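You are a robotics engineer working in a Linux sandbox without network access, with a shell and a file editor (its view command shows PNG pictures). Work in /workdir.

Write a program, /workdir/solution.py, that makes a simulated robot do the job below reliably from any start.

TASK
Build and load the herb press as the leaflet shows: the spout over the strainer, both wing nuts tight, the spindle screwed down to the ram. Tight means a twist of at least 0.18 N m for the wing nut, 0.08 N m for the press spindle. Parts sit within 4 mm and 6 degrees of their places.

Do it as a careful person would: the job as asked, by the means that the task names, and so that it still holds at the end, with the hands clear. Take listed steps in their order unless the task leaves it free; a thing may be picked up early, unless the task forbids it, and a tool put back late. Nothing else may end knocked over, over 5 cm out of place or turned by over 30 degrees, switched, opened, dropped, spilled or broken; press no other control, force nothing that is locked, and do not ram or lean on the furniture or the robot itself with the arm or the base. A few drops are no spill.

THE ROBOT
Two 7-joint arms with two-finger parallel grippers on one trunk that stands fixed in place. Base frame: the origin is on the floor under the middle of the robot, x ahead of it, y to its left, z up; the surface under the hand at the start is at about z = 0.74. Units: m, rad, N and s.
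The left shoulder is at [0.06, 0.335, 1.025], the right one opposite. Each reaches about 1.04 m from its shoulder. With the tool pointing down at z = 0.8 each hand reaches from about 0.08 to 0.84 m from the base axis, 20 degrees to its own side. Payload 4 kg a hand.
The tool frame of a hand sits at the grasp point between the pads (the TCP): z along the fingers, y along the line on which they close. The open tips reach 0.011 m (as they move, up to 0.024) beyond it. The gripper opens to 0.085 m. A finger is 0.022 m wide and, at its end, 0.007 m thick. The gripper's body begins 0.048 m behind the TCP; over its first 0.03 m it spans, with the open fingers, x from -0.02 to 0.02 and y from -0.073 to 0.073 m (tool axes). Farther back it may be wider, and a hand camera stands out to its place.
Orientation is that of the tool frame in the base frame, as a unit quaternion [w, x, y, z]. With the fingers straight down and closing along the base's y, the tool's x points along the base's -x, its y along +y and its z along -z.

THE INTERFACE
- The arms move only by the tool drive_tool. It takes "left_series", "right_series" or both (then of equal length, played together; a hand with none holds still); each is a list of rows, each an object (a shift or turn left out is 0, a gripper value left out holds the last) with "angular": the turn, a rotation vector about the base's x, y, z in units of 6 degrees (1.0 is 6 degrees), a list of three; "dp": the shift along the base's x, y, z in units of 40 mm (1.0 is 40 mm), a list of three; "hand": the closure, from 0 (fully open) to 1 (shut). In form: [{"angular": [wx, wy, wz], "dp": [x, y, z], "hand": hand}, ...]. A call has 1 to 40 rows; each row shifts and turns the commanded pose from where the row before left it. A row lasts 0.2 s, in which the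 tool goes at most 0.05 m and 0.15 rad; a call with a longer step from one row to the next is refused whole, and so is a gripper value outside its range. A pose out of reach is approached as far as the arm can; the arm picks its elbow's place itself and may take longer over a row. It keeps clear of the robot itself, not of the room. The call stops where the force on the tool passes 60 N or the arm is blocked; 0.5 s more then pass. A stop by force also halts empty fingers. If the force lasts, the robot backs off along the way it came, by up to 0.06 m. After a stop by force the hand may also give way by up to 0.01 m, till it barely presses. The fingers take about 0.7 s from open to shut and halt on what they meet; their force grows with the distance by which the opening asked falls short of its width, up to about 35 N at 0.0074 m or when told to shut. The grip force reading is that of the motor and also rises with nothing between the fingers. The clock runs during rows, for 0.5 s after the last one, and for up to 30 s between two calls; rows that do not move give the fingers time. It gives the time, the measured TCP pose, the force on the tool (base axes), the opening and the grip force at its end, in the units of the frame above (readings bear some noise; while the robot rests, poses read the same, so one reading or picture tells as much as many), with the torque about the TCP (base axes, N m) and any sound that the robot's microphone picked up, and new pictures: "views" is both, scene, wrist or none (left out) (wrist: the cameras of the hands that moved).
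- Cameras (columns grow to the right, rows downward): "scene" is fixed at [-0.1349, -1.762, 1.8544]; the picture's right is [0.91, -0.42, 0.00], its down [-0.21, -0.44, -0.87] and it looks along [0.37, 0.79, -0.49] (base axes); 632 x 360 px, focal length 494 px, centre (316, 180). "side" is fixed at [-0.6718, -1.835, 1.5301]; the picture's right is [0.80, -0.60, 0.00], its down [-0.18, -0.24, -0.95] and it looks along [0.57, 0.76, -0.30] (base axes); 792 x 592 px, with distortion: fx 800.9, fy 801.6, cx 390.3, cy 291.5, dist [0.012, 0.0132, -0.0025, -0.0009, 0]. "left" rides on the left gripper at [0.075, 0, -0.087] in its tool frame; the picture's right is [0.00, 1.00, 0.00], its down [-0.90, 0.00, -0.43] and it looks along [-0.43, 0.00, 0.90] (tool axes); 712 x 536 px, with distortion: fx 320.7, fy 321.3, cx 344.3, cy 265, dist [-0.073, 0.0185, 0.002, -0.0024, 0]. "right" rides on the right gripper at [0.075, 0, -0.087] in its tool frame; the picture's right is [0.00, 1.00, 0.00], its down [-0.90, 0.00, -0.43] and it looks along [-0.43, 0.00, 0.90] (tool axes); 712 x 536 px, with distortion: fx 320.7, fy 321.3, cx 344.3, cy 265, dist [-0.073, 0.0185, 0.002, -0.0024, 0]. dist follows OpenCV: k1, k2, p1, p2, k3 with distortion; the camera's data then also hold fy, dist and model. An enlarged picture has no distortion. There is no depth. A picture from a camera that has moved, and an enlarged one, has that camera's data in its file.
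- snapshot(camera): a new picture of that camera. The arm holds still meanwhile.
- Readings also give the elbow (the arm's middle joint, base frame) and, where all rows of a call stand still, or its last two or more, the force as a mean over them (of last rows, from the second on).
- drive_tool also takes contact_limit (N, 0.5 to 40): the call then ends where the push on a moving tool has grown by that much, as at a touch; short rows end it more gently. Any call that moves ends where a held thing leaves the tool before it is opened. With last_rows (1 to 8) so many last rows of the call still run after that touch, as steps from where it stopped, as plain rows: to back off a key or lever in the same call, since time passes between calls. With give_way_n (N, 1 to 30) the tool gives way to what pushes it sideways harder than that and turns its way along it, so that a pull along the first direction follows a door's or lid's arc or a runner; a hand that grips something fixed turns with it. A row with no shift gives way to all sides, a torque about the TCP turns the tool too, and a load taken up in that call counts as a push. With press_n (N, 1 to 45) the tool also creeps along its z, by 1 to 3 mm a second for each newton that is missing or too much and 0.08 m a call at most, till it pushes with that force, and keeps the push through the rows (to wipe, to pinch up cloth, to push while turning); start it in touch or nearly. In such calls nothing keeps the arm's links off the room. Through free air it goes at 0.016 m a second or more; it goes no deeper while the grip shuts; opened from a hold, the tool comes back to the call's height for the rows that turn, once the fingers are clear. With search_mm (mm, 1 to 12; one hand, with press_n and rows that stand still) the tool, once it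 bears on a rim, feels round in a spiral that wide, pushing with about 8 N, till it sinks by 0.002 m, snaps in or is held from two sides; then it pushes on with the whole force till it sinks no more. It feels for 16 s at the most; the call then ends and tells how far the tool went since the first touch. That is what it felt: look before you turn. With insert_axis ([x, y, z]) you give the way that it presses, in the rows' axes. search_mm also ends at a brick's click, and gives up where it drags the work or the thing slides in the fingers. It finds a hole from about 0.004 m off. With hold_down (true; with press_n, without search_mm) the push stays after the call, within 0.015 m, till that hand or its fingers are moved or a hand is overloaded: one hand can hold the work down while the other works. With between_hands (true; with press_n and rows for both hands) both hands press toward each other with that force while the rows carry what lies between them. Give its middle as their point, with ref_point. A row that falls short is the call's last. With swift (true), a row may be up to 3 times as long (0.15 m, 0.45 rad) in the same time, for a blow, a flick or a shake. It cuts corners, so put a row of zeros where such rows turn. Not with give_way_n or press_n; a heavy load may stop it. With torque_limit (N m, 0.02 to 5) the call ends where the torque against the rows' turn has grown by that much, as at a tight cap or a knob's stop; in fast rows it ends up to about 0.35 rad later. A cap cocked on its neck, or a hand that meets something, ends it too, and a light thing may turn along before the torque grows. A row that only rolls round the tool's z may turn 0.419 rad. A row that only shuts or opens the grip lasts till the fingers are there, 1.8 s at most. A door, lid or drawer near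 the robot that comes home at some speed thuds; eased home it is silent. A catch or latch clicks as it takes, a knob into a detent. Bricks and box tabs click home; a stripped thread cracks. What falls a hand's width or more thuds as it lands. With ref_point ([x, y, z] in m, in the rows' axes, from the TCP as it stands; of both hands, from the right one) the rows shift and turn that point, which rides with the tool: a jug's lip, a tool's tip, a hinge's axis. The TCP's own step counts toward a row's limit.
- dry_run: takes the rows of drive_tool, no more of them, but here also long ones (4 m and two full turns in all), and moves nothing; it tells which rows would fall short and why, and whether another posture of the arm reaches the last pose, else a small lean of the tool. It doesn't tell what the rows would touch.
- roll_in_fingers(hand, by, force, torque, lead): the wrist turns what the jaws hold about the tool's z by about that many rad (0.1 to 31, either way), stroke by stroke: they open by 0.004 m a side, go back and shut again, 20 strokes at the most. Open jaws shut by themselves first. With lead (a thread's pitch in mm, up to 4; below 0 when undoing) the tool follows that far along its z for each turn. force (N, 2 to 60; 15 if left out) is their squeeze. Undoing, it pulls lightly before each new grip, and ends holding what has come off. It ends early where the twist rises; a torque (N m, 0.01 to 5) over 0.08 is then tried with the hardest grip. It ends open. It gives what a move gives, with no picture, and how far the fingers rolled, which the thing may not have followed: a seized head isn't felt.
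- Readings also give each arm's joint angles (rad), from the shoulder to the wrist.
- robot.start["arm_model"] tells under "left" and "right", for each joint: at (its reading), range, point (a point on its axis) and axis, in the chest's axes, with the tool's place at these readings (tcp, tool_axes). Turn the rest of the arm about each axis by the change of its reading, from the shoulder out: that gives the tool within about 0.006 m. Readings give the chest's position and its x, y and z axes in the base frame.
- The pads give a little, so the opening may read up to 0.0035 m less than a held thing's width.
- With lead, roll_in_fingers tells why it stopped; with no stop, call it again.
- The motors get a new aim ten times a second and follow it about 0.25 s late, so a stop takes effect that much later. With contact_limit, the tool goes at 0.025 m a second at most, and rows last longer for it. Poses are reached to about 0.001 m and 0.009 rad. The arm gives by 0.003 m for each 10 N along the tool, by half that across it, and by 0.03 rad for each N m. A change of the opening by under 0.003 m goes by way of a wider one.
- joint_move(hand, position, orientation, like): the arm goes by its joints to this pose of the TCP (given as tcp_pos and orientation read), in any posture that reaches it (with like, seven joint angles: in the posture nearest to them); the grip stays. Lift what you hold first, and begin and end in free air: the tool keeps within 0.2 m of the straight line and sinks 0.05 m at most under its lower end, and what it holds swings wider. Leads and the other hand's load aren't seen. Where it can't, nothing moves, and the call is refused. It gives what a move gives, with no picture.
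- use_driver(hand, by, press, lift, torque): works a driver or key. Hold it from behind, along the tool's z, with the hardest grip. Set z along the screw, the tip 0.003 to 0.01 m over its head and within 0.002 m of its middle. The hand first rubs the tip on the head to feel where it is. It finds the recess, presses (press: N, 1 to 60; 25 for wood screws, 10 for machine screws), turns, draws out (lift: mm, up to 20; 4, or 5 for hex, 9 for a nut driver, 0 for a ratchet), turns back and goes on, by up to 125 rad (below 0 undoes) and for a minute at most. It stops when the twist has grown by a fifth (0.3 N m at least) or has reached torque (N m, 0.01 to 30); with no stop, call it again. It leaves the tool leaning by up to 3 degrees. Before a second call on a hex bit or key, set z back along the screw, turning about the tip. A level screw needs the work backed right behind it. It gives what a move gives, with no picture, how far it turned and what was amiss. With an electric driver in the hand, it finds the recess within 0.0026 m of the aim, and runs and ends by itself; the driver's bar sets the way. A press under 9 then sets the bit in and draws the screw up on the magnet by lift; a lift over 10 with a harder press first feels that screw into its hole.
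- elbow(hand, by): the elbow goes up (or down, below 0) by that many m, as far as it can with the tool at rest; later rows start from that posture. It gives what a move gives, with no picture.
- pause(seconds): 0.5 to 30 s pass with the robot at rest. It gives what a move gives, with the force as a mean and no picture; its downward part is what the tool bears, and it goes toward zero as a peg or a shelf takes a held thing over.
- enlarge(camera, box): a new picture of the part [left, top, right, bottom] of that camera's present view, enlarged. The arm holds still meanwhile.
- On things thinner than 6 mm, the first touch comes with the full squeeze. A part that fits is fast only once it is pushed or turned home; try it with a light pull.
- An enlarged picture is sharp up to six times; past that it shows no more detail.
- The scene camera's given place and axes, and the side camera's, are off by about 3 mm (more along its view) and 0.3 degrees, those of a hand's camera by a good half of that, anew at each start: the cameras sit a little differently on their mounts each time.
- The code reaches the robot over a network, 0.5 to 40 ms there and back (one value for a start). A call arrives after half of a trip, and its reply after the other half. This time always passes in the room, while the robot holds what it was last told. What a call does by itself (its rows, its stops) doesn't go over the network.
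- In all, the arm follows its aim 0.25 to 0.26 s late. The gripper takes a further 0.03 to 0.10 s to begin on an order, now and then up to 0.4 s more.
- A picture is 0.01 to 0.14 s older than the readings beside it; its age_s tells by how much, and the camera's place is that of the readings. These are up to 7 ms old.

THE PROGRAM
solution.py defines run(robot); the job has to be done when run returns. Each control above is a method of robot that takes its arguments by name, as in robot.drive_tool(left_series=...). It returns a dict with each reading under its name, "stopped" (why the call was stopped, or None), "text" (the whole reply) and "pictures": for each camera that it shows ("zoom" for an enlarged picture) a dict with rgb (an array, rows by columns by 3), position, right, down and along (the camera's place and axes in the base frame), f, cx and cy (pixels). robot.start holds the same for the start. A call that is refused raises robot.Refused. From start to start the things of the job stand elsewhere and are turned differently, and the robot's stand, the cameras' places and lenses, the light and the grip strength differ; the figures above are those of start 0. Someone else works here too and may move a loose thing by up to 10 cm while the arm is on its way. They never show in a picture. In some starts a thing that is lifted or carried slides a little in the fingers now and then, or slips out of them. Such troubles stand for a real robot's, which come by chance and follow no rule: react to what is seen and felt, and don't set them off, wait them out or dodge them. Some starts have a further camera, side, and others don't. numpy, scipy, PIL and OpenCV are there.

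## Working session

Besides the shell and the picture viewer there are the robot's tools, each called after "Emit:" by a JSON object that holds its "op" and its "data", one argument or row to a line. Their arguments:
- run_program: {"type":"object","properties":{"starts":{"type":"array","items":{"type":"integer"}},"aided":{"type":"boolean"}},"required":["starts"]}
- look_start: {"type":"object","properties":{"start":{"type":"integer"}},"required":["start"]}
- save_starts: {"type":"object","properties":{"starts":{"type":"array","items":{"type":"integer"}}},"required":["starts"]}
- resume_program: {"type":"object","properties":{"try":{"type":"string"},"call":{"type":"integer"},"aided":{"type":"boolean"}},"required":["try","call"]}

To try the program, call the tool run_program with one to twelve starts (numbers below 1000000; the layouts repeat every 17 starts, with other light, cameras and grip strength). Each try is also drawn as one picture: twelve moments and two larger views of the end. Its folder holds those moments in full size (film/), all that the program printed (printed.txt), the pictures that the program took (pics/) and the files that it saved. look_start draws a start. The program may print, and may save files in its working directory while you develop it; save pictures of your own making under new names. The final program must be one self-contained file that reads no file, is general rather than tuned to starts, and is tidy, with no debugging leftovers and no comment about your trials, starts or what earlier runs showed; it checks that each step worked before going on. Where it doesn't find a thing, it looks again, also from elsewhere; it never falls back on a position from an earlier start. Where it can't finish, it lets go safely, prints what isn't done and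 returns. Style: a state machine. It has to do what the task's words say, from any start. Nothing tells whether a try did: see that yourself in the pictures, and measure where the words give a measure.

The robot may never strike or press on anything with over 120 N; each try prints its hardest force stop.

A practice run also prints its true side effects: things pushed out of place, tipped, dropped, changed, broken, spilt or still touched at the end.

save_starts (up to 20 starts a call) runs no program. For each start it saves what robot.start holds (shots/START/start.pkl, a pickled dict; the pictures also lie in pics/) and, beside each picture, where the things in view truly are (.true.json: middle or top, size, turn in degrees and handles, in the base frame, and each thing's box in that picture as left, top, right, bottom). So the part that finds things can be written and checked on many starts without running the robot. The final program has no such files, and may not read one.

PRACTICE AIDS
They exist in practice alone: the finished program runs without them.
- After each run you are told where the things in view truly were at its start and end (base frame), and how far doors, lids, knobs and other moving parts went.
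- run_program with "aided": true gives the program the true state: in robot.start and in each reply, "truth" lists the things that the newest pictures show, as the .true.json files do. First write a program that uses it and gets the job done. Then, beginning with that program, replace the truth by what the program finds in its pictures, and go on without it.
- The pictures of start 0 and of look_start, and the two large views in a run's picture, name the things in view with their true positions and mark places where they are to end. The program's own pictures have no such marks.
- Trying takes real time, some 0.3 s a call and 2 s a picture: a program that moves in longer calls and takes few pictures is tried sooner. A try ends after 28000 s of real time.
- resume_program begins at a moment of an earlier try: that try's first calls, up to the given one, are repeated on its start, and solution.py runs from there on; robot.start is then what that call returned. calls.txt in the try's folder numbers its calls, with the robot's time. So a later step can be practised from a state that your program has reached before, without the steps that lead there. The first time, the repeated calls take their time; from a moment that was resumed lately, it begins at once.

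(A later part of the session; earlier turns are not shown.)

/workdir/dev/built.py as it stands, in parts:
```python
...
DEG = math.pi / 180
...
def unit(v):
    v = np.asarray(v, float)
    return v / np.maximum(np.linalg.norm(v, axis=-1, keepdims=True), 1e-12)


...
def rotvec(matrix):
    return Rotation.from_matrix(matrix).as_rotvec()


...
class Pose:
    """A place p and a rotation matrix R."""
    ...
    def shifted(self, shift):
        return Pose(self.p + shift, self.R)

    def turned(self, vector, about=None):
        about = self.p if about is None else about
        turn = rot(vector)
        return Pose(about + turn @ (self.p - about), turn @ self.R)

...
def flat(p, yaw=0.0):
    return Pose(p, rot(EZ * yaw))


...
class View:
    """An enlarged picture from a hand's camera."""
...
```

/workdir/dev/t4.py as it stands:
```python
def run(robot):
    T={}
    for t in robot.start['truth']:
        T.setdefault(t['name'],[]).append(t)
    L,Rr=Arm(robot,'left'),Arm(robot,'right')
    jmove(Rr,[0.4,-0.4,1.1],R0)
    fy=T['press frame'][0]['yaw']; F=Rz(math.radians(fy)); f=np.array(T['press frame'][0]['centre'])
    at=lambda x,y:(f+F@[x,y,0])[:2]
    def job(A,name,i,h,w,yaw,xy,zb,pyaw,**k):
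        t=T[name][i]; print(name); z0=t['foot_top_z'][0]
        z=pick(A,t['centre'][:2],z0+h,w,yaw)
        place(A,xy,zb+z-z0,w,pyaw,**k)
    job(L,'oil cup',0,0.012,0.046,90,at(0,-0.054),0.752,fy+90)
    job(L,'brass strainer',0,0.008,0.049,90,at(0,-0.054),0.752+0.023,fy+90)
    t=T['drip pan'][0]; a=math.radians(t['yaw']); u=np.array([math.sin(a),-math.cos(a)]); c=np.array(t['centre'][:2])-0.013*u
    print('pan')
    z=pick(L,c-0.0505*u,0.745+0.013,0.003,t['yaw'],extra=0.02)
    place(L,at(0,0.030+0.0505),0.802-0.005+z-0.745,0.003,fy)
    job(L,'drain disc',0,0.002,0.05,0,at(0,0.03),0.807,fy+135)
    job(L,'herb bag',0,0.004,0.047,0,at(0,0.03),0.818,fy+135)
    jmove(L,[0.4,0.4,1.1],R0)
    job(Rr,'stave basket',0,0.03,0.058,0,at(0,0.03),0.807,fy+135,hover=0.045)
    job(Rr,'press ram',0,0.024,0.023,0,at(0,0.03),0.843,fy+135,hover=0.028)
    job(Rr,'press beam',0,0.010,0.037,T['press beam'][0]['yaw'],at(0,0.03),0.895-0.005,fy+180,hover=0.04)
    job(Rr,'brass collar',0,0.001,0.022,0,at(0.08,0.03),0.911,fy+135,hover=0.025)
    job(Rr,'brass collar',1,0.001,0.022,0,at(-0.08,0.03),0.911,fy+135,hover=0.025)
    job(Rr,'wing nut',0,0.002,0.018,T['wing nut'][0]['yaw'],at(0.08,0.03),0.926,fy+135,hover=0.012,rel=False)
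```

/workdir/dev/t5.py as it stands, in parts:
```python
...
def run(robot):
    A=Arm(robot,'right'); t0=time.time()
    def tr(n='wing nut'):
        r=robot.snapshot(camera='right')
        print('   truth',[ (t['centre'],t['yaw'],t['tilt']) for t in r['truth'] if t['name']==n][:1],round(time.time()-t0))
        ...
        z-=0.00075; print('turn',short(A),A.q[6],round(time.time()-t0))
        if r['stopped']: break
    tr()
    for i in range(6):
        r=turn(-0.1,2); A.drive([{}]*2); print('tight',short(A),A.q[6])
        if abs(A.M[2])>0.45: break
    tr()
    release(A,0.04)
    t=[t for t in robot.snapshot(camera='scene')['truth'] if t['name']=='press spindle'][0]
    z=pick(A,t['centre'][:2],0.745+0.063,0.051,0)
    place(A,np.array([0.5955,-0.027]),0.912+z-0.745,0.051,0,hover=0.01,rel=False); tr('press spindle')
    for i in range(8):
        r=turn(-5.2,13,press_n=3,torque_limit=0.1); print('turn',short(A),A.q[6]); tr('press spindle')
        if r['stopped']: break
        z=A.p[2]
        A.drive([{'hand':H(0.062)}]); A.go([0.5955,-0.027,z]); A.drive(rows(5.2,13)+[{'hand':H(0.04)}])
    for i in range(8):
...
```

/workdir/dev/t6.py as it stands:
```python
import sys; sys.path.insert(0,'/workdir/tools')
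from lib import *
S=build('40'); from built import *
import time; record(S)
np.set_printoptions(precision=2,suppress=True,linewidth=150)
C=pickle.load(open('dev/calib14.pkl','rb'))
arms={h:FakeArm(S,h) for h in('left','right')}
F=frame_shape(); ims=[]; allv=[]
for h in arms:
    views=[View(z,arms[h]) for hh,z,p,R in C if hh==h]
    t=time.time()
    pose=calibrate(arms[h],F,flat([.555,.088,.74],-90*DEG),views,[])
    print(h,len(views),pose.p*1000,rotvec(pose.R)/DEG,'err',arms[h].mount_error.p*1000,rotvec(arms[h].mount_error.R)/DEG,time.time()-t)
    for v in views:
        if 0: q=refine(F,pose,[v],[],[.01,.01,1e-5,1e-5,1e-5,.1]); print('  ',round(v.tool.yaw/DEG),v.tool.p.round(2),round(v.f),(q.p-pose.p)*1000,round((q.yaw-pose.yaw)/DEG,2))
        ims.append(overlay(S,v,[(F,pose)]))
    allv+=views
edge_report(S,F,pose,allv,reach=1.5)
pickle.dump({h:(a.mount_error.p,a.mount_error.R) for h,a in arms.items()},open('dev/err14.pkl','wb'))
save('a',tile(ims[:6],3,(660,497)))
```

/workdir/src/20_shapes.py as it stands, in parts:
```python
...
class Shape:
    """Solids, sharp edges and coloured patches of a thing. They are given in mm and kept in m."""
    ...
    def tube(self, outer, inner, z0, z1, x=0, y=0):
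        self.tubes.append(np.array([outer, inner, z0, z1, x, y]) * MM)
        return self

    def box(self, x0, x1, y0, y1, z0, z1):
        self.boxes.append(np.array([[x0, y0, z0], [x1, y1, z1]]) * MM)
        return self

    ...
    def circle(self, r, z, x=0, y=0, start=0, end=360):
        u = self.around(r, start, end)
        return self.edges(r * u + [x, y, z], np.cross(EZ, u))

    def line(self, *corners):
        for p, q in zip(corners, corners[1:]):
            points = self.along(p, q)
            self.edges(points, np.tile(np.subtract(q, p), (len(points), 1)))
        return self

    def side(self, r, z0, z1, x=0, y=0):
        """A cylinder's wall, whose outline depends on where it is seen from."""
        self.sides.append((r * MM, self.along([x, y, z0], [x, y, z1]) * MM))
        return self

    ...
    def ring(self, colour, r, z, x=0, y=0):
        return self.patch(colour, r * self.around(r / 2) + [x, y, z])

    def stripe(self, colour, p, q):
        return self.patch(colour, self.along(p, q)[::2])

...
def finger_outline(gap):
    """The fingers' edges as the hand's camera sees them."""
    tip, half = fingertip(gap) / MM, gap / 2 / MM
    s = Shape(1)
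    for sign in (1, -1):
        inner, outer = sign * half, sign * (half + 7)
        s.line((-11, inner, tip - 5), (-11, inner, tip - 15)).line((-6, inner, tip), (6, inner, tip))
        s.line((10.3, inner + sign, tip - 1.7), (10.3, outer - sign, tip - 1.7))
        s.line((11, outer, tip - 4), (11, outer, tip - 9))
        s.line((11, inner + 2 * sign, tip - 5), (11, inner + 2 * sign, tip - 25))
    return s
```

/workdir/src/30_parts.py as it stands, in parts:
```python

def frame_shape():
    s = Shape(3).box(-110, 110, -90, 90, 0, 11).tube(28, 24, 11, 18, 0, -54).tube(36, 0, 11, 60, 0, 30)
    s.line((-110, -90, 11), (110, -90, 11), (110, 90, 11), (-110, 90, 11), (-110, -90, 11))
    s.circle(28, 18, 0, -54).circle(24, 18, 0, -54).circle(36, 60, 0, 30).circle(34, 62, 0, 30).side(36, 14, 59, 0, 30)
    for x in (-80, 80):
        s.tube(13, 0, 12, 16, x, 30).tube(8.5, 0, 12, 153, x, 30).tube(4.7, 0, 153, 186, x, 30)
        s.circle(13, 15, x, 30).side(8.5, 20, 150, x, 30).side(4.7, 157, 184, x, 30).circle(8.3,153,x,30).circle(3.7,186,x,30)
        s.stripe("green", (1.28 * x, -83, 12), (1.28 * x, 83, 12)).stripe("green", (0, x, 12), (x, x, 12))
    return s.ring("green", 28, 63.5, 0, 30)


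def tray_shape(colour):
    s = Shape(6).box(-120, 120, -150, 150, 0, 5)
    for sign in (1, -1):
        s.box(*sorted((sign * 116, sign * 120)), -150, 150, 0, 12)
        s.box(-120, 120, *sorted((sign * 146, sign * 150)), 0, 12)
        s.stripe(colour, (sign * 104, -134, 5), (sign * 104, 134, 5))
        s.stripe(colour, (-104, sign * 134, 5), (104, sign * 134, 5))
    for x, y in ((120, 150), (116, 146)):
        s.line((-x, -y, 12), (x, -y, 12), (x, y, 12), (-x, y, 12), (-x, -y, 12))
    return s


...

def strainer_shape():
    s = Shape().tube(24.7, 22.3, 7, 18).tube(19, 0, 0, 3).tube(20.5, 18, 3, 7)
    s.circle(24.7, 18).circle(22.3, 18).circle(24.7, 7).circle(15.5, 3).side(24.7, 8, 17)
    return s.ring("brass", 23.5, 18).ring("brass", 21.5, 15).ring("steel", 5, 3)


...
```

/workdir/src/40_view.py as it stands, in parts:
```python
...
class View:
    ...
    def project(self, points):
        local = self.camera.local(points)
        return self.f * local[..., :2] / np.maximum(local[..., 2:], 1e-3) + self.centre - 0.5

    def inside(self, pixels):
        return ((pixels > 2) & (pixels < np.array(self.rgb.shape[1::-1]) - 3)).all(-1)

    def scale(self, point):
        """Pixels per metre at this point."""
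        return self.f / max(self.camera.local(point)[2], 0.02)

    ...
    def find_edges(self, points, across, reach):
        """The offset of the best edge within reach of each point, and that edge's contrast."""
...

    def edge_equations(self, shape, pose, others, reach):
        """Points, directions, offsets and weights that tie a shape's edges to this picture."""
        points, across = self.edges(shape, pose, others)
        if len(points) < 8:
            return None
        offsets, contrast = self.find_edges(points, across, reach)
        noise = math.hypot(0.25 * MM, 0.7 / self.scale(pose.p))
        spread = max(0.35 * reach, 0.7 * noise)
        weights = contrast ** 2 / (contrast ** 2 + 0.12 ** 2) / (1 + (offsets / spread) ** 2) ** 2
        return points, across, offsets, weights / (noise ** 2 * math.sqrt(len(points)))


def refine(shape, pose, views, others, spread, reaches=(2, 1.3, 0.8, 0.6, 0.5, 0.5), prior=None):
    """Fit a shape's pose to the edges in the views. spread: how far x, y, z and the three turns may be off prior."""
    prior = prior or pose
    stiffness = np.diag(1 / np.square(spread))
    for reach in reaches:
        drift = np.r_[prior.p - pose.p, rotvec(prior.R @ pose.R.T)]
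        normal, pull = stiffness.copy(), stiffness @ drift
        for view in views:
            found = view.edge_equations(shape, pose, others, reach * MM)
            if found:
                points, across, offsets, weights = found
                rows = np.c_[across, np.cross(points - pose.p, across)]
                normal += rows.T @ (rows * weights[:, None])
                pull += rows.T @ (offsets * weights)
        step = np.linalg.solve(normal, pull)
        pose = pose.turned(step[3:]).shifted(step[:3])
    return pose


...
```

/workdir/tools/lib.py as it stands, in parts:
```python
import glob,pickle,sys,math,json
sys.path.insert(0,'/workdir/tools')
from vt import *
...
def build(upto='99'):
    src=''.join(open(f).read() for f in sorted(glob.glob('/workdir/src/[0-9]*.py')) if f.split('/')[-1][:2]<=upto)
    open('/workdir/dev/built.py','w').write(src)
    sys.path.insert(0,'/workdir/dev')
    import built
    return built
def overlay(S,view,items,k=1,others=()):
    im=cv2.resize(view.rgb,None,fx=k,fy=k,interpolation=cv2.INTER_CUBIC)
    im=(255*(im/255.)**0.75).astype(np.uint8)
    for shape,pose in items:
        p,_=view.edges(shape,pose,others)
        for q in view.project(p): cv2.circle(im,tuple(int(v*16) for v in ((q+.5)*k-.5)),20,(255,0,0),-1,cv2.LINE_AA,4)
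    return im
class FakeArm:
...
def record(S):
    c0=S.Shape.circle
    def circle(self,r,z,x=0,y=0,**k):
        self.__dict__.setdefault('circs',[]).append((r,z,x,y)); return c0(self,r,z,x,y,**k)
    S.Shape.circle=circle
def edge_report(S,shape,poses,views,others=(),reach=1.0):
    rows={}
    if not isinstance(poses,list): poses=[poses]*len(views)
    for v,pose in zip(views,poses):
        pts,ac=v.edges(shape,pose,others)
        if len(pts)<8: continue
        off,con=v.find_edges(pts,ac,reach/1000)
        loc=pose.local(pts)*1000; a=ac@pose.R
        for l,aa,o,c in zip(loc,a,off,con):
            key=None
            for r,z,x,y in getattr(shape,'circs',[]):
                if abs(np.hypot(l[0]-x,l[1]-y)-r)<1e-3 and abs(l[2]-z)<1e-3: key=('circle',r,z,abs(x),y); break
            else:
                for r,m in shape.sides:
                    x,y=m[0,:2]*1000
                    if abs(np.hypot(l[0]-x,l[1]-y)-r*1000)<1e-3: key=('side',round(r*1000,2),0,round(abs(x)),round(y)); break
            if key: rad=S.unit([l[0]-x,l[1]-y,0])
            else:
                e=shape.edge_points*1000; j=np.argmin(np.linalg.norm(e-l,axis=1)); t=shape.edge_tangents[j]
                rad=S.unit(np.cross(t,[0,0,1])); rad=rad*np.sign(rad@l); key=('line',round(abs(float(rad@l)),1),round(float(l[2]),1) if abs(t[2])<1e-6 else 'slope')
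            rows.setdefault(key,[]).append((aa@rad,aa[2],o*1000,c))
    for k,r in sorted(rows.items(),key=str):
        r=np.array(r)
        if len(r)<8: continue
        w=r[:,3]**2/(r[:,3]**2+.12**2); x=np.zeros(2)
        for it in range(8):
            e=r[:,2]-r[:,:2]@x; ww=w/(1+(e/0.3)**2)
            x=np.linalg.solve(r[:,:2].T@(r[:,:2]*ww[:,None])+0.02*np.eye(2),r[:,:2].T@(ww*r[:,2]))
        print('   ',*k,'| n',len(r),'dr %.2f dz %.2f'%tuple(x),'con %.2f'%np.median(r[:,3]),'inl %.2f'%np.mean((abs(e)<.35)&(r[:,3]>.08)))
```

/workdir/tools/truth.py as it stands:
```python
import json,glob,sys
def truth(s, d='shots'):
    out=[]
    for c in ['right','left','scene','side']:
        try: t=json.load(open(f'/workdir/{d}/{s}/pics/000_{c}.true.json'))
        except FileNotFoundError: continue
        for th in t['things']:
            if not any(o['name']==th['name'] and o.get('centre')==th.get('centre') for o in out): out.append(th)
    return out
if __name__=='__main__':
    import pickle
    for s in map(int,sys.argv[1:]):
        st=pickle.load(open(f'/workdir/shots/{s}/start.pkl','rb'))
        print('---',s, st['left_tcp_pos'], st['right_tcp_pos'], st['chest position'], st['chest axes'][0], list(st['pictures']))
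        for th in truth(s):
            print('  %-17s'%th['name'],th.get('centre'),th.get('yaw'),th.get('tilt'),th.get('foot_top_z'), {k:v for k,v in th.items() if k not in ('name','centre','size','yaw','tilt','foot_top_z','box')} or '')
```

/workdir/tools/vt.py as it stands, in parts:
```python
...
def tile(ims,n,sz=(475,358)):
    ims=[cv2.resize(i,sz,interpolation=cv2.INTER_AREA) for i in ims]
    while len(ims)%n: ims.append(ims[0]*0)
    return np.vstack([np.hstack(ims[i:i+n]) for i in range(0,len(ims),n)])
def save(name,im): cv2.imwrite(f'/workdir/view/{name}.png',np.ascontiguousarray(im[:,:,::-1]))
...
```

```bash
cd /workdir && sed -i 's/s.line((-11, inner, tip - 5), (-11, inner, tip - 15))/s.line((-10.5, inner, tip - 5), (-10.5, inner, tip - 15))/' src/20_shapes.py && python3 dev/t7.py 2>&1 | tail -4
python3 - <<'E'
p=open('/workdir/src/40_view.py').read()
a=p.index("    def edge_equations"); b=p.index("def refine")
p=p[:a]+'''    def equations(self, points, across, reach):
        """Points, directions, offsets and weights that tie edge points to this picture."""
        if len(points) < 8:
            return points[:0], across[:0], np.zeros(0), np.zeros(0)
        offsets, contrast = self.find_edges(points, across, reach)
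        noise = math.hypot(0.25 * MM, 0.7 / self.scale(points.mean(0)))
        spread = max(0.35 * reach, 0.7 * noise)
        weights = contrast ** 2 / (contrast ** 2 + 0.12 ** 2) / (1 + (offsets / spread) ** 2) ** 2
        return points, across, offsets, weights / (noise ** 2 * math.sqrt(len(points)))

    def finger_edges(self):
        outline = finger_outline(self.gap)
        points = self.tool(outline.edge_points)
        across = unit(np.cross(points - self.camera.p, outline.edge_tangents @ self.tool.R.T))
        shown = self.inside(self.project(points))
        return points[shown], across[shown]


def refine(shape, pose, views, others, spread, reaches=(2, 1.3, 0.8, 0.6, 0.5, 0.5), prior=None):
    """Fit a shape's pose to the edges in the views. spread: how far x, y, z and the three turns may be off prior."""
    prior = prior or pose
    stiffness = np.diag(1 / np.square(spread))
    for reach in reaches:
        drift = np.r_[prior.p - pose.p, rotvec(prior.R @ pose.R.T)]
        normal, pull = stiffness.copy(), stiffness @ drift
        for view in views:
            points, across, offsets, weights = view.equations(*view.edges(shape, pose, others), reach * MM)
            rows = np.c_[across, np.cross(points - pose.p, across)]
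            normal += rows.T @ (rows * weights[:, None])
            pull += rows.T @ (offsets * weights)
        step = np.linalg.solve(normal, pull)
        pose = pose.turned(step[3:]).shifted(step[:3])
    return pose


def calibrate(arm, shape, pose, views, others):
    """Find how an arm's camera sits on its mount, from its fingers and one thing; gives that thing's pose."""
    spread = np.array([0.1, 0.1, 0.5 * MM, 0.05 * DEG, 0.05 * DEG, 1] + [1.5 * MM] * 3 + [0.2 * DEG] * 3)
    prior = pose
    for reach in (4, 3, 2, 1.5, 1, 0.8, 0.6, 0.6):
        error = arm.mount_error
        drift = np.r_[prior.p - pose.p, rotvec(prior.R @ pose.R.T), -error.p, -rotvec(error.R)]
        normal, pull = np.diag(spread ** -2), drift * spread ** -2
        for view in views:
            camera = view.camera
            for edges, moves in ((view.edges(shape, pose, others), 1), (view.finger_edges(), 0)):
                points, across, offsets, weights = view.equations(*edges, reach * MM)
                rows = np.c_[moves * across, moves * np.cross(points - pose.p, across),
                             -across @ camera.R, -np.cross(points - camera.p, across) @ camera.R]
                normal += rows.T @ (rows * weights[:, None])
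                pull += rows.T @ (offsets * weights)
        step = np.linalg.solve(normal, pull)
        pose = pose.turned(step[3:6]).shifted(step[:3])
        arm.mount_error = error @ Pose(step[6:9], rot(step[9:]))
    return pose
'''
open('/workdir/src/40_view.py','w').write(p)
p=open('/workdir/src/30_parts.py').read()
a=p.index("def frame_shape"); b=p.index("def tray_shape")
p=p[:a]+'''def frame_shape():
    s = Shape(3).box(-110, 110, -90, 90, 0, 11.5).tube(28, 24, 11, 16.5, 0, -54).tube(28, 25.5, 16, 18, 0, -54)
    s.tube(36, 0, 11, 60.5, 0, 30).tube(34, 0, 60, 62, 0, 30)
    for z in (0.7, 11.2):
        s.line((-110, -90, z), (110, -90, z), (110, 90, z), (-110, 90, z), (-110, -90, z))
    s.circle(28, 18, 0, -54).circle(24, 16.5, 0, -54).circle(36, 60.5, 0, 30).side(36, 14, 59, 0, 30)
    for x in (-80, 80):
        s.tube(13, 0, 11, 17, x, 30).tube(8.7, 0, 17, 153, x, 30).tube(4.7, 0, 153, 185.5, x, 30)
        s.circle(13, 16.7, x, 30).circle(8.7, 152.7, x, 30).circle(4.2, 185.5, x, 30)
        s.side(8.8, 20, 150, x, 30).side(4.8, 157, 184, x, 30)
        s.stripe("green", (1.28 * x, -83, 12), (1.28 * x, 83, 12)).stripe("green", (0, x, 12), (x, x, 12))
    return s.ring("green", 28, 62, 0, 30)


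'''+p[b:]
open('/workdir/src/30_parts.py','w').write(p)
t=open('/workdir/dev/t6.py').read().replace("if 0: q=","if v.f<1500: q=").replace("reach=1.5","reach=1.0")
open('/workdir/dev/t6.py','w').write(t)
E
python3 dev/t6.py
```

```text
mean [ 0.43 -0.04 -0.01 -0.01 -0.01  0.   85.16]
std [0.86 1.08 1.75 0.04 0.03 0.05 0.15]
[0.52 0.48 0.26 0.23 0.21 0.15]
-0.1 0.05 | 0.02 0.03 | -0.07 0.07 | -0.04 0.04 | 0.03 0.02 | 0.09 0.14 | -0.01 0.1 | 0.05 0.07 | 0.04 0.03 | -0.04 0.05 | (32, 104)
left 12 [554.59  87.41 740.07] [  0.01  -0.02 -90.  ] err [ 1.3   0.16 -4.44] [ 0.01 -0.    0.07] 6.543011426925659
   0 [0.48 0.09 1.02] 952 [-0.36 -0.33 -0.  ] 0.02
   0 [0.56 0.09 1.  ] 864 [-0.27 -0.22 -0.  ] 0.04
   90 [0.56 0.01 1.02] 947 [-0.1   0.04 -0.  ] -0.05
   -90 [0.56 0.17 1.02] 948 [-0.13 -0.05  0.  ] 0.16
   -180 [0.55 0.09 1.  ] 868 [-0.14  0.2  -0.  ] -0.26
   0 [0.33 0.09 1.04] 1195 [ 0.08 -0.19 -0.  ] -0.14
right 8 [554.01  87.34 739.65] [  0.    -0.03 -90.26] err [0.61 1.29 0.46] [ 0.01 -0.08  0.17] 4.14463996887207
   0 [0.48 0.09 1.02] 948 [-0.47 -0.07  0.  ] -0.04
   90 [0.55 0.01 1.02] 948 [-0.42 -0.2   0.  ] 0.02
   180 [0.55 0.09 1.  ] 868 [ 0.06  0.03 -0.  ] -0.05
   0 [0.33 0.09 1.04] 1195 [-0.02 -0.2   0.  ] 0.02
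    circle 13 16.7 80 30 | n 437 dr 0.01 dz 0.20 con 1.54 inl 0.62
    circle 24 16.5 0 -54 | n 500 dr 0.01 dz -0.30 con 0.93 inl 0.61
    circle 28 18 0 -54 | n 580 dr -0.09 dz 0.02 con 0.80 inl 0.62
    circle 36 60.5 0 30 | n 771 dr 0.15 dz 0.20 con 0.56 inl 0.62
    circle 4.2 185.5 80 30 | n 291 dr 0.17 dz -0.10 con 0.65 inl 0.41
    circle 8.7 152.7 80 30 | n 389 dr 0.22 dz -0.06 con 0.88 inl 0.64
    line 110.0 11.2 | n 976 dr -0.46 dz 0.25 con 0.56 inl 0.59
    line 90.0 0.7 | n 234 dr 0.29 dz 1.41 con 0.08 inl 0.26
    line 90.0 11.2 | n 1326 dr 0.27 dz 0.43 con 0.33 inl 0.32
    side 36.0 0 0 30 | n 227 dr 0.13 dz -0.00 con 0.47 inl 0.53
    side 4.8 0 80 30 | n 267 dr 0.12 dz -0.00 con 0.60 inl 0.57
    side 8.8 0 80 30 | n 1378 dr 0.11 dz 0.00 con 0.68 inl 0.54
```

```bash
cd /workdir && python3 - <<'E'
s=open('tools/lib.py').read()
s=s.replace("key=('circle',r,z,abs(x),y)","key=('circle',r,z,x,y)").replace("round(abs(x)),round(y)","round(x),round(y)")
s=s.replace("key=('line',round(abs(float(rad@l)),1),","key=('line',*(rad*(rad@l))[:2].round(0).astype(int).tolist(),")
s=s.replace("append((aa@rad,aa[2],o*1000,c))","append((aa@rad,aa[2],o*1000,c,*(aa[:2]*(key[0]!='line')*xy)))").replace("others=(),reach=1.0)","others=(),reach=1.0,xy=0)")
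s=s.replace("x=np.zeros(2)","x=np.zeros(4); A=r[:,[0,1,4,5]]").replace("r[:,:2]@x","A@x").replace("r[:,:2].T@(r[:,:2]*ww[:,None])+0.02*np.eye(2),r[:,:2].T@","A.T@(A*ww[:,None])+0.02*np.eye(4),A.T@").replace("'dr %.2f dz %.2f'%tuple(x)","('dr %.2f dz %.2f'+' dx %.2f dy %.2f'*xy)%tuple(x[:2+2*xy])")
open('tools/lib.py','w').write(s)
t=open('dev/t6.py').read().replace("    allv+=views","    edge_report(S,F,pose,views,reach=1.0,xy=1)").replace("edge_report(S,F,pose,allv,reach=1.0)","").replace("if v.f<1500: q=","if 0: q=")
open('dev/t6.py','w').write(t)
E
python3 dev/t6.py
```

```text
left 12 [554.59  87.41 740.07] [  0.01  -0.02 -90.  ] err [ 1.3   0.16 -4.44] [ 0.01 -0.    0.07] 7.315686225891113
    circle 13 16.7 -80 30 | n 133 dr 0.02 dz 0.45 dx 0.15 dy -0.34 con 1.49 inl 0.74
    circle 13 16.7 80 30 | n 126 dr 0.04 dz 0.48 dx 0.41 dy -0.83 con 1.46 inl 0.75
    circle 24 16.5 0 -54 | n 300 dr 0.03 dz -0.13 dx 0.07 dy -0.23 con 0.93 inl 0.69
    circle 28 18 0 -54 | n 348 dr -0.08 dz 0.18 dx 0.07 dy -0.23 con 0.73 inl 0.84
    circle 36 60.5 0 30 | n 436 dr 0.04 dz 0.78 dx 0.22 dy -0.71 con 0.54 inl 0.69
    circle 4.2 185.5 -80 30 | n 96 dr -0.05 dz 0.16 dx -0.00 dy -0.34 con 0.74 inl 0.60
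    circle 4.2 185.5 80 30 | n 73 dr -0.14 dz 0.26 dx 0.45 dy -0.83 con 0.24 inl 0.67
    circle 8.7 152.7 -80 30 | n 112 dr 0.22 dz -0.37 dx -0.19 dy -0.09 con 0.84 inl 0.70
    circle 8.7 152.7 80 30 | n 111 dr 0.07 dz -0.22 dx 0.22 dy -0.68 con 0.84 inl 0.66
    line -110 0 11.2 | n 293 dr -0.49 dz 0.00 dx 0.00 dy 0.00 con 0.51 inl 0.52
    line 0 -90 0.7 | n 146 dr -0.58 dz -0.40 dx 0.00 dy 0.00 con 0.16 inl 0.67
    line 0 -90 11.2 | n 428 dr -0.58 dz -0.68 dx 0.00 dy 0.00 con 0.47 inl 0.65
    line 0 90 11.2 | n 363 dr 0.58 dz -0.73 dx 0.00 dy 0.00 con 0.59 inl 0.75
    line 110 0 11.2 | n 275 dr -0.14 dz 0.11 dx 0.00 dy 0.00 con 0.61 inl 0.72
    side 36.0 0 0 30 | n 113 dr 0.08 dz -0.00 dx 0.47 dy -0.57 con 0.34 inl 0.76
    side 4.8 0 -80 30 | n 83 dr 0.11 dz -0.00 dx 0.02 dy -0.26 con 0.47 inl 0.83
    side 4.8 0 80 30 | n 69 dr -0.13 dz 0.00 dx 0.31 dy -0.61 con 0.48 inl 0.41
    side 8.8 0 -80 30 | n 387 dr 0.16 dz -0.00 dx 0.11 dy -0.23 con 0.64 inl 0.86
    side 8.8 0 80 30 | n 441 dr -0.07 dz 0.00 dx 0.56 dy -0.46 con 0.21 inl 0.37
right 8 [554.01  87.34 739.65] [  0.    -0.03 -90.26] err [0.61 1.29 0.46] [ 0.01 -0.08  0.17] 4.710114002227783
    circle 13 16.7 -80 30 | n 94 dr 0.00 dz -0.08 dx -0.12 dy -0.24 con 1.23 inl 0.94
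    circle 13 16.7 80 30 | n 82 dr 0.09 dz 0.13 dx 0.35 dy -0.37 con 1.52 inl 0.93
    circle 24 16.5 0 -54 | n 200 dr 0.01 dz -0.83 dx 0.03 dy 0.22 con 0.93 inl 0.91
    circle 28 18 0 -54 | n 232 dr -0.08 dz -0.46 dx 0.14 dy 0.20 con 0.84 inl 0.93
    circle 36 60.5 0 30 | n 336 dr 0.07 dz 0.26 dx 0.11 dy -0.44 con 0.60 inl 0.88
    circle 4.2 185.5 -80 30 | n 48 dr -0.09 dz -1.03 dx -0.72 dy 0.08 con 0.64 inl 0.73
    circle 4.2 185.5 80 30 | n 72 dr -0.14 dz -0.25 dx 0.34 dy -0.39 con 0.69 inl 0.83
    circle 8.7 152.7 -80 30 | n 73 dr 0.14 dz -1.14 dx -0.38 dy 0.15 con 0.83 inl 0.92
    circle 8.7 152.7 80 30 | n 92 dr 0.22 dz -0.35 dx 0.08 dy -0.22 con 0.90 inl 0.83
    line -110 0 11.2 | n 245 dr -0.15 dz -1.30 dx 0.00 dy 0.00 con 0.47 inl 0.87
    line 0 -90 0.7 | n 88 dr 0.45 dz 1.47 dx 0.00 dy 0.00 con 0.08 inl 0.31
    line 0 -90 11.2 | n 286 dr -0.71 dz -0.70 dx 0.00 dy 0.00 con 0.15 inl 0.36
    line 0 90 11.2 | n 248 dr 0.75 dz -0.89 dx 0.00 dy 0.00 con 0.60 inl 0.52
    line 110 0 11.2 | n 163 dr -0.45 dz 0.25 dx 0.00 dy 0.00 con 0.68 inl 0.86
    side 36.0 0 0 30 | n 112 dr 0.09 dz -0.00 dx 0.16 dy -0.53 con 0.52 inl 0.90
    side 4.8 0 -80 30 | n 47 dr 0.13 dz 0.00 dx -0.43 dy -0.09 con 0.46 inl 0.81
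    side 4.8 0 80 30 | n 66 dr 0.16 dz -0.00 dx 0.07 dy -0.51 con 0.83 inl 0.80
    side 8.8 0 -80 30 | n 291 dr 0.16 dz -0.00 dx -0.17 dy -0.32 con 0.59 inl 0.94
    side 8.8 0 80 30 | n 259 dr 0.18 dz 0.00 dx 0.30 dy -0.53 con 0.85 inl 0.93
```

```bash
cd /workdir && python3 - <<'E'
p=open('/workdir/src/30_parts.py').read()
a=p.index("def frame_shape"); b=p.index("def tray_shape")
p=p[:a]+'''RING, PEDESTAL, POSTS = (0, -55), (0, 29), ((-80, 29), (80, 29))


def frame_shape():
    s = Shape(3).box(-110, 110, -90, 90, 0, 11.5).tube(28, 24, 11, 16.3, *RING).tube(28, 25.5, 16, 18, *RING)
    s.tube(36, 0, 11, 61, *PEDESTAL).tube(34, 0, 60, 63, *PEDESTAL)
    x, y = 109.7, 89.7
    for z in (0.7, 11):
        s.line((-x, -y, z), (x, -y, z), (x, y, z), (-x, y, z), (-x, -y, z))
    s.circle(28, 18, *RING).circle(24, 16.2, *RING).circle(36, 61, *PEDESTAL).side(36, 14, 59, *PEDESTAL)
    for x, y in POSTS:
        s.tube(13, 0, 11, 17, x, y).tube(8.9, 0, 17, 152.5, x, y).tube(4.7, 0, 152, 185.5, x, y)
        s.circle(13, 17, x, y).circle(8.9, 152.6, x, y).circle(4.1, 185.7, x, y)
        s.side(8.95, 20, 150, x, y).side(4.9, 157, 184, x, y)
        s.stripe("green", (1.28 * x, -83, 12), (1.28 * x, 83, 12)).stripe("green", (0, x, 12), (x, x, 12))
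    return s.ring("green", 28, 63, *PEDESTAL)


'''+p[b:]
open('/workdir/src/30_parts.py','w').write(p)
t=open('dev/t6.py').read().replace("    edge_report(S,F,pose,views,reach=1.0,xy=1)","").replace("if 0: q=","if v.f<1500: q=")
open('dev/t6.py','w').write(t)
E
python3 dev/t6.py
cat > dev/t8.py <<'E'
import sys; sys.path.insert(0,'/workdir/tools')
from lib import *
S=build('40'); from built import *
record(S)
np.set_printoptions(precision=2,suppress=True,linewidth=150)
E=pickle.load(open('dev/err14.pkl','rb'))
arms={h:FakeArm(S,h) for h in E}
for h in E: arms[h].mount_error=Pose(*E[h])
V=pickle.load(open('runs/004_start14/views.pkl','rb')); V5=pickle.load(open('runs/005_start14/views.pkl','rb'))
T=truth(14); ims=[]
names={'press ram':'ram','press beam':'beam','brass collar':'collar','wing nut':'nut','press spindle':'spindle','stave basket':'basket','oil cup':'cup','brass strainer':'strainer','drip pan':'pan','drain disc':'disc','herb bag':'bag'}
for n,k in names.items():
    if len(sys.argv)>1 and k not in sys.argv: continue
    t=[t for t in T if t['name']==n][0]; sh=getattr(S,k+'_shape')()
    h='left' if k in('cup','strainer','pan','disc','bag') else 'right'
    vs=[View(v[2],arms[h]) for v in V if v[0]==n]
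    for v in V5:
        if v[0]==k: vs.append(View([x for x in v if isinstance(x,dict)][0],arms[h]))
    pose=flat([*t['centre'][:2],t['foot_top_z'][0]],t['yaw']*DEG)
    if k=='pan': pose=pose.shifted(pose.R[:,1]*.013)
    sp=[.003,.003,1e-4,1e-4,1e-4,.1]
    if k=='beam': sp=[.003,.003,.01,.1,.1,.1]; pose=pose.shifted([0,0,.009])
    q=refine(sh,pose,vs,[],sp,(4,3,2,1.3,.8,.6,.5,.5))
    print(k,len(vs),(q.p-pose.p)*1000,rotvec(q.R@pose.R.T)/DEG,'single',[((refine(sh,q,[v],[],[.003,.003,1e-5,1e-5,1e-5,.1]).p-q.p)[:2]*1000) for v in vs])
    edge_report(S,sh,q,vs,reach=1.0)
    ims+=[overlay(S,v,[(sh,q)]) for v in vs]
save('a',tile(ims,6,(330,248)) if len(ims)>9 else tile(ims,3,(660,497)))
E
python3 dev/t8.py
```

```text
left 12 [554.99  87.37 740.34] [  0.02  -0.05 -90.23] err [ 1.14  0.12 -4.39] [-0.03  0.06  0.08] 8.861603498458862
   0 [0.48 0.09 1.02] 952 [-0.15 -0.26  0.  ] 0.04
   0 [0.56 0.09 1.  ] 864 [ 0.14 -0.12 -0.  ] 0.03
   90 [0.56 0.01 1.02] 947 [-0.01  0.03 -0.  ] -0.07
   -90 [0.56 0.17 1.02] 948 [ 0.12 -0.41 -0.  ] 0.08
   -180 [0.55 0.09 1.  ] 868 [ 0.3   0.04 -0.  ] -0.07
   0 [0.33 0.09 1.04] 1195 [0.35 0.02 0.  ] -0.01
right 8 [554.72  87.29 739.7 ] [  0.01  -0.05 -90.29] err [0.57 1.25 0.52] [-0.05 -0.05  0.17] 4.435331106185913
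   0 [0.48 0.09 1.02] 948 [ 0.02 -0.02 -0.  ] 0.08
   90 [0.55 0.01 1.02] 948 [-0.26 -0.17 -0.  ] -0.03
   180 [0.55 0.09 1.  ] 868 [ 0.23 -0.03 -0.  ] -0.01
   0 [0.33 0.09 1.04] 1195 [ 0.32 -0.01  0.  ] -0.06
ram 2 [-0.21 -0.31  0.01] [ 0.  0. -0.] single [array([-0.15, -0.05]), array([0.45, 0.21])]
    circle 11.2 42 0 0 | n 70 dr 0.29 dz -0.90 con 0.48 inl 0.79
    circle 25.5 0.5 0 0 | n 68 dr 0.02 dz 0.85 con 0.84 inl 0.94
    circle 25.5 7 0 0 | n 146 dr -0.13 dz 0.21 con 0.82 inl 0.98
    side 11.5 0 0 0 | n 30 dr 0.45 dz -0.00 con 0.28 inl 0.73
beam 3 [ 0.03  0.34 -0.35] [ 4.25 -1.24  0.23] single [array([0.12, 0.22]), array([-0.41,  0.45]), array([-0.3 ,  0.11])]
    circle 13 20 0 0 | n 120 dr -0.10 dz -0.22 con 1.16 inl 0.87
    circle 14 0.5 -80 0 | n 33 dr 0.53 dz -0.70 con 0.33 inl 0.64
    circle 14 0.5 80 0 | n 33 dr 0.59 dz 0.97 con 0.74 inl 0.91
    circle 14 15.5 -80 0 | n 90 dr 0.29 dz -1.51 con 0.81 inl 0.80
    circle 14 15.5 80 0 | n 90 dr 0.31 dz 1.42 con 0.99 inl 0.84
    circle 18.5 0.5 0 0 | n 41 dr 0.42 dz -0.72 con 0.46 inl 0.73
    circle 18.5 15.5 0 0 | n 96 dr 0.25 dz -0.12 con 0.74 inl 0.97
    circle 5.5 16 -80 0 | n 72 dr 0.08 dz -1.44 con 1.19 inl 0.64
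    circle 5.5 16 80 0 | n 72 dr 0.31 dz 0.63 con 0.95 inl 0.92
    circle 7.5 18 0 0 | n 55 dr 0.04 dz -0.21 con 1.53 inl 0.93
    line 0 -10 15.5 | n 117 dr 0.49 dz -1.04 con 0.75 inl 0.46
    line 0 -11 15.5 | n 39 dr 0.64 dz -0.54 con 0.93 inl 0.82
    line 0 10 0.5 | n 45 dr -0.01 dz -0.17 con 0.62 inl 0.84
    line 0 10 15.5 | n 87 dr 0.01 dz -0.22 con 0.64 inl 0.66
    line 0 11 0.5 | n 111 dr -0.07 dz -1.26 con 0.64 inl 0.60
    line 0 11 15.5 | n 69 dr 0.23 dz 0.49 con 0.53 inl 0.91
    side 14.0 0 -80 0 | n 28 dr 0.31 dz -0.00 con 0.79 inl 0.86
    side 14.0 0 80 0 | n 14 dr 0.38 dz 0.00 con 0.78 inl 0.79
collar 2 [-0.7  -0.44 -0.  ] [ 0. -0. -0.] single [array([0.05, 0.02]), array([-1.39, -0.2 ])]
    circle 11.25 0.5 0 0 | n 49 dr -0.01 dz -0.31 con 0.31 inl 0.71
    circle 11.25 8.7 0 0 | n 94 dr 0.15 dz -1.04 con 0.60 inl 0.79
    circle 5.3 7.8 0 0 | n 48 dr 0.05 dz -0.84 con 1.33 inl 0.88
    side 11.25 0 0 0 | n 8 dr 0.09 dz 0.00 con 0.29 inl 0.88
nut 3 [-0.36  0.01  0.01] [0.   0.   0.05] single [array([-0.34, -0.26]), array([0.08, 0.01]), array([0.31, 0.3 ])]
    circle 5 9.5 0 0 | n 72 dr 0.26 dz 0.20 con 1.18 inl 0.86
    circle 9.2 0.5 0 0 | n 51 dr 0.28 dz 0.14 con 0.48 inl 0.71
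    circle 9.2 9.7 0 0 | n 105 dr 0.31 dz 0.07 con 0.45 inl 0.82
    line 0 -2 slope | n 72 dr -0.01 dz -0.19 con 0.49 inl 0.67
    line 0 2 slope | n 72 dr 0.01 dz 0.13 con 0.31 inl 0.43
spindle 3 [-1.2  -0.16 -0.01] [-0. -0.  0.] single [array([0.58, 0.01]), array([-1.  ,  0.04]), array([-0.57, -0.38])]
    circle 24.8 63 0 0 | n 78 dr 0.50 dz 0.06 con 1.29 inl 0.67
    circle 24.8 76.5 0 0 | n 231 dr 0.13 dz -0.81 con 0.68 inl 0.32
    side 25.0 0 0 0 | n 24 dr 0.59 dz -0.00 con 1.34 inl 0.83
    side 6.5 0 0 0 | n 86 dr 0.28 dz 0.00 con 0.25 inl 0.78
basket 2 [-0.31 -0.19 -0.  ] [ 0.  0. -0.] single [array([-0.03, -0.07]), array([-0.84,  0.06])]
    circle 26 55 0 0 | n 162 dr 0.60 dz -0.73 con 0.45 inl 0.61
    circle 28.8 0.5 0 0 | n 41 dr -0.50 dz -1.45 con 0.61 inl 0.78
    circle 28.8 55 0 0 | n 180 dr 0.01 dz -0.67 con 0.55 inl 0.66
    side 29.3 0 0 0 | n 52 dr -0.20 dz -0.00 con 0.69 inl 0.50
cup 2 [ 0.26 -0.39 -0.  ] [-0. -0. -0.] single [array([-0.19, -0.58]), array([-0.04,  0.02])]
    circle 20.5 30 0 0 | n 128 dr 0.37 dz -0.16 con 0.33 inl 0.59
    circle 23 0.5 0 0 | n 39 dr -0.20 dz 0.29 con 0.76 inl 0.64
    circle 23 30 0 0 | n 144 dr 0.03 dz -0.04 con 0.89 inl 0.67
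    side 23.0 0 0 0 | n 26 dr -0.02 dz 0.00 con 0.37 inl 0.96
strainer 3 [ 0.35 -0.69  0.03] [-0.  0. -0.] single [array([-0.25, -0.08]), array([-0.06,  0.05]), array([ 0.22, -0.39])]
    circle 15.5 3 0 0 | n 78 dr 0.03 dz -0.64 con 1.03 inl 0.55
    circle 22.3 18 0 0 | n 210 dr 0.17 dz 0.03 con 0.80 inl 0.94
    circle 24.7 18 0 0 | n 231 dr 0.27 dz -0.01 con 0.58 inl 0.90
    circle 24.7 7 0 0 | n 91 dr 0.52 dz 1.11 con 0.66 inl 0.84
    side 24.7 0 0 0 | n 16 dr 0.01 dz -0.00 con 0.47 inl 0.69
pan 3 [ 0.17 -0.65 -0.  ] [-0.    0.    0.75] single [array([-0.09, -0.02]), array([0.31, 0.13]), array([-0.67, -0.67])]
    circle 49 24 0 0 | n 285 dr 0.24 dz -0.15 con 0.69 inl 0.80
    circle 52 24 0 0 | n 295 dr 0.08 dz -0.15 con 1.13 inl 0.79
    circle 52 5 0 0 | n 101 dr -0.34 dz -0.13 con 0.17 inl 0.46
    line -8 0 16.0 | n 17 dr 0.91 dz -0.02 con 0.10 inl 0.59
    line 8 0 16.0 | n 15 dr 0.05 dz 0.81 con 0.56 inl 1.00
    side 52.0 0 0 0 | n 20 dr -0.07 dz -0.00 con 0.51 inl 0.80
disc 2 [-0.53 -0.4   0.01] [ 0.  0. -0.] single [array([-0.05,  0.03]), array([ 0.05, -0.08])]
    circle 25 0.5 0 0 | n 53 dr 0.22 dz 0.25 con 0.82 inl 0.94
    circle 25 11 0 0 | n 156 dr 0.31 dz 0.54 con 0.58 inl 0.83
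    circle 4.5 10 0 0 | n 48 dr 0.03 dz 0.40 con 1.68 inl 0.92
    side 25.0 0 0 0 | n 8 dr 0.03 dz -0.00 con 0.28 inl 0.62
bag 3 [-0.64 -0.1   0.  ] [-0. -0. -0.] single [array([0.09, 0.07]), array([-0.18, -0.18]), array([ 0.38, -0.09])]
    circle 22.3 21.5 0 0 | n 158 dr 0.39 dz 0.39 con 0.11 inl 0.42
    circle 24 12.5 0 0 | n 128 dr 0.05 dz 0.01 con 1.10 inl 0.70
    side 24.0 0 0 0 | n 12 dr -0.12 dz -0.00 con 0.75 inl 0.75
```

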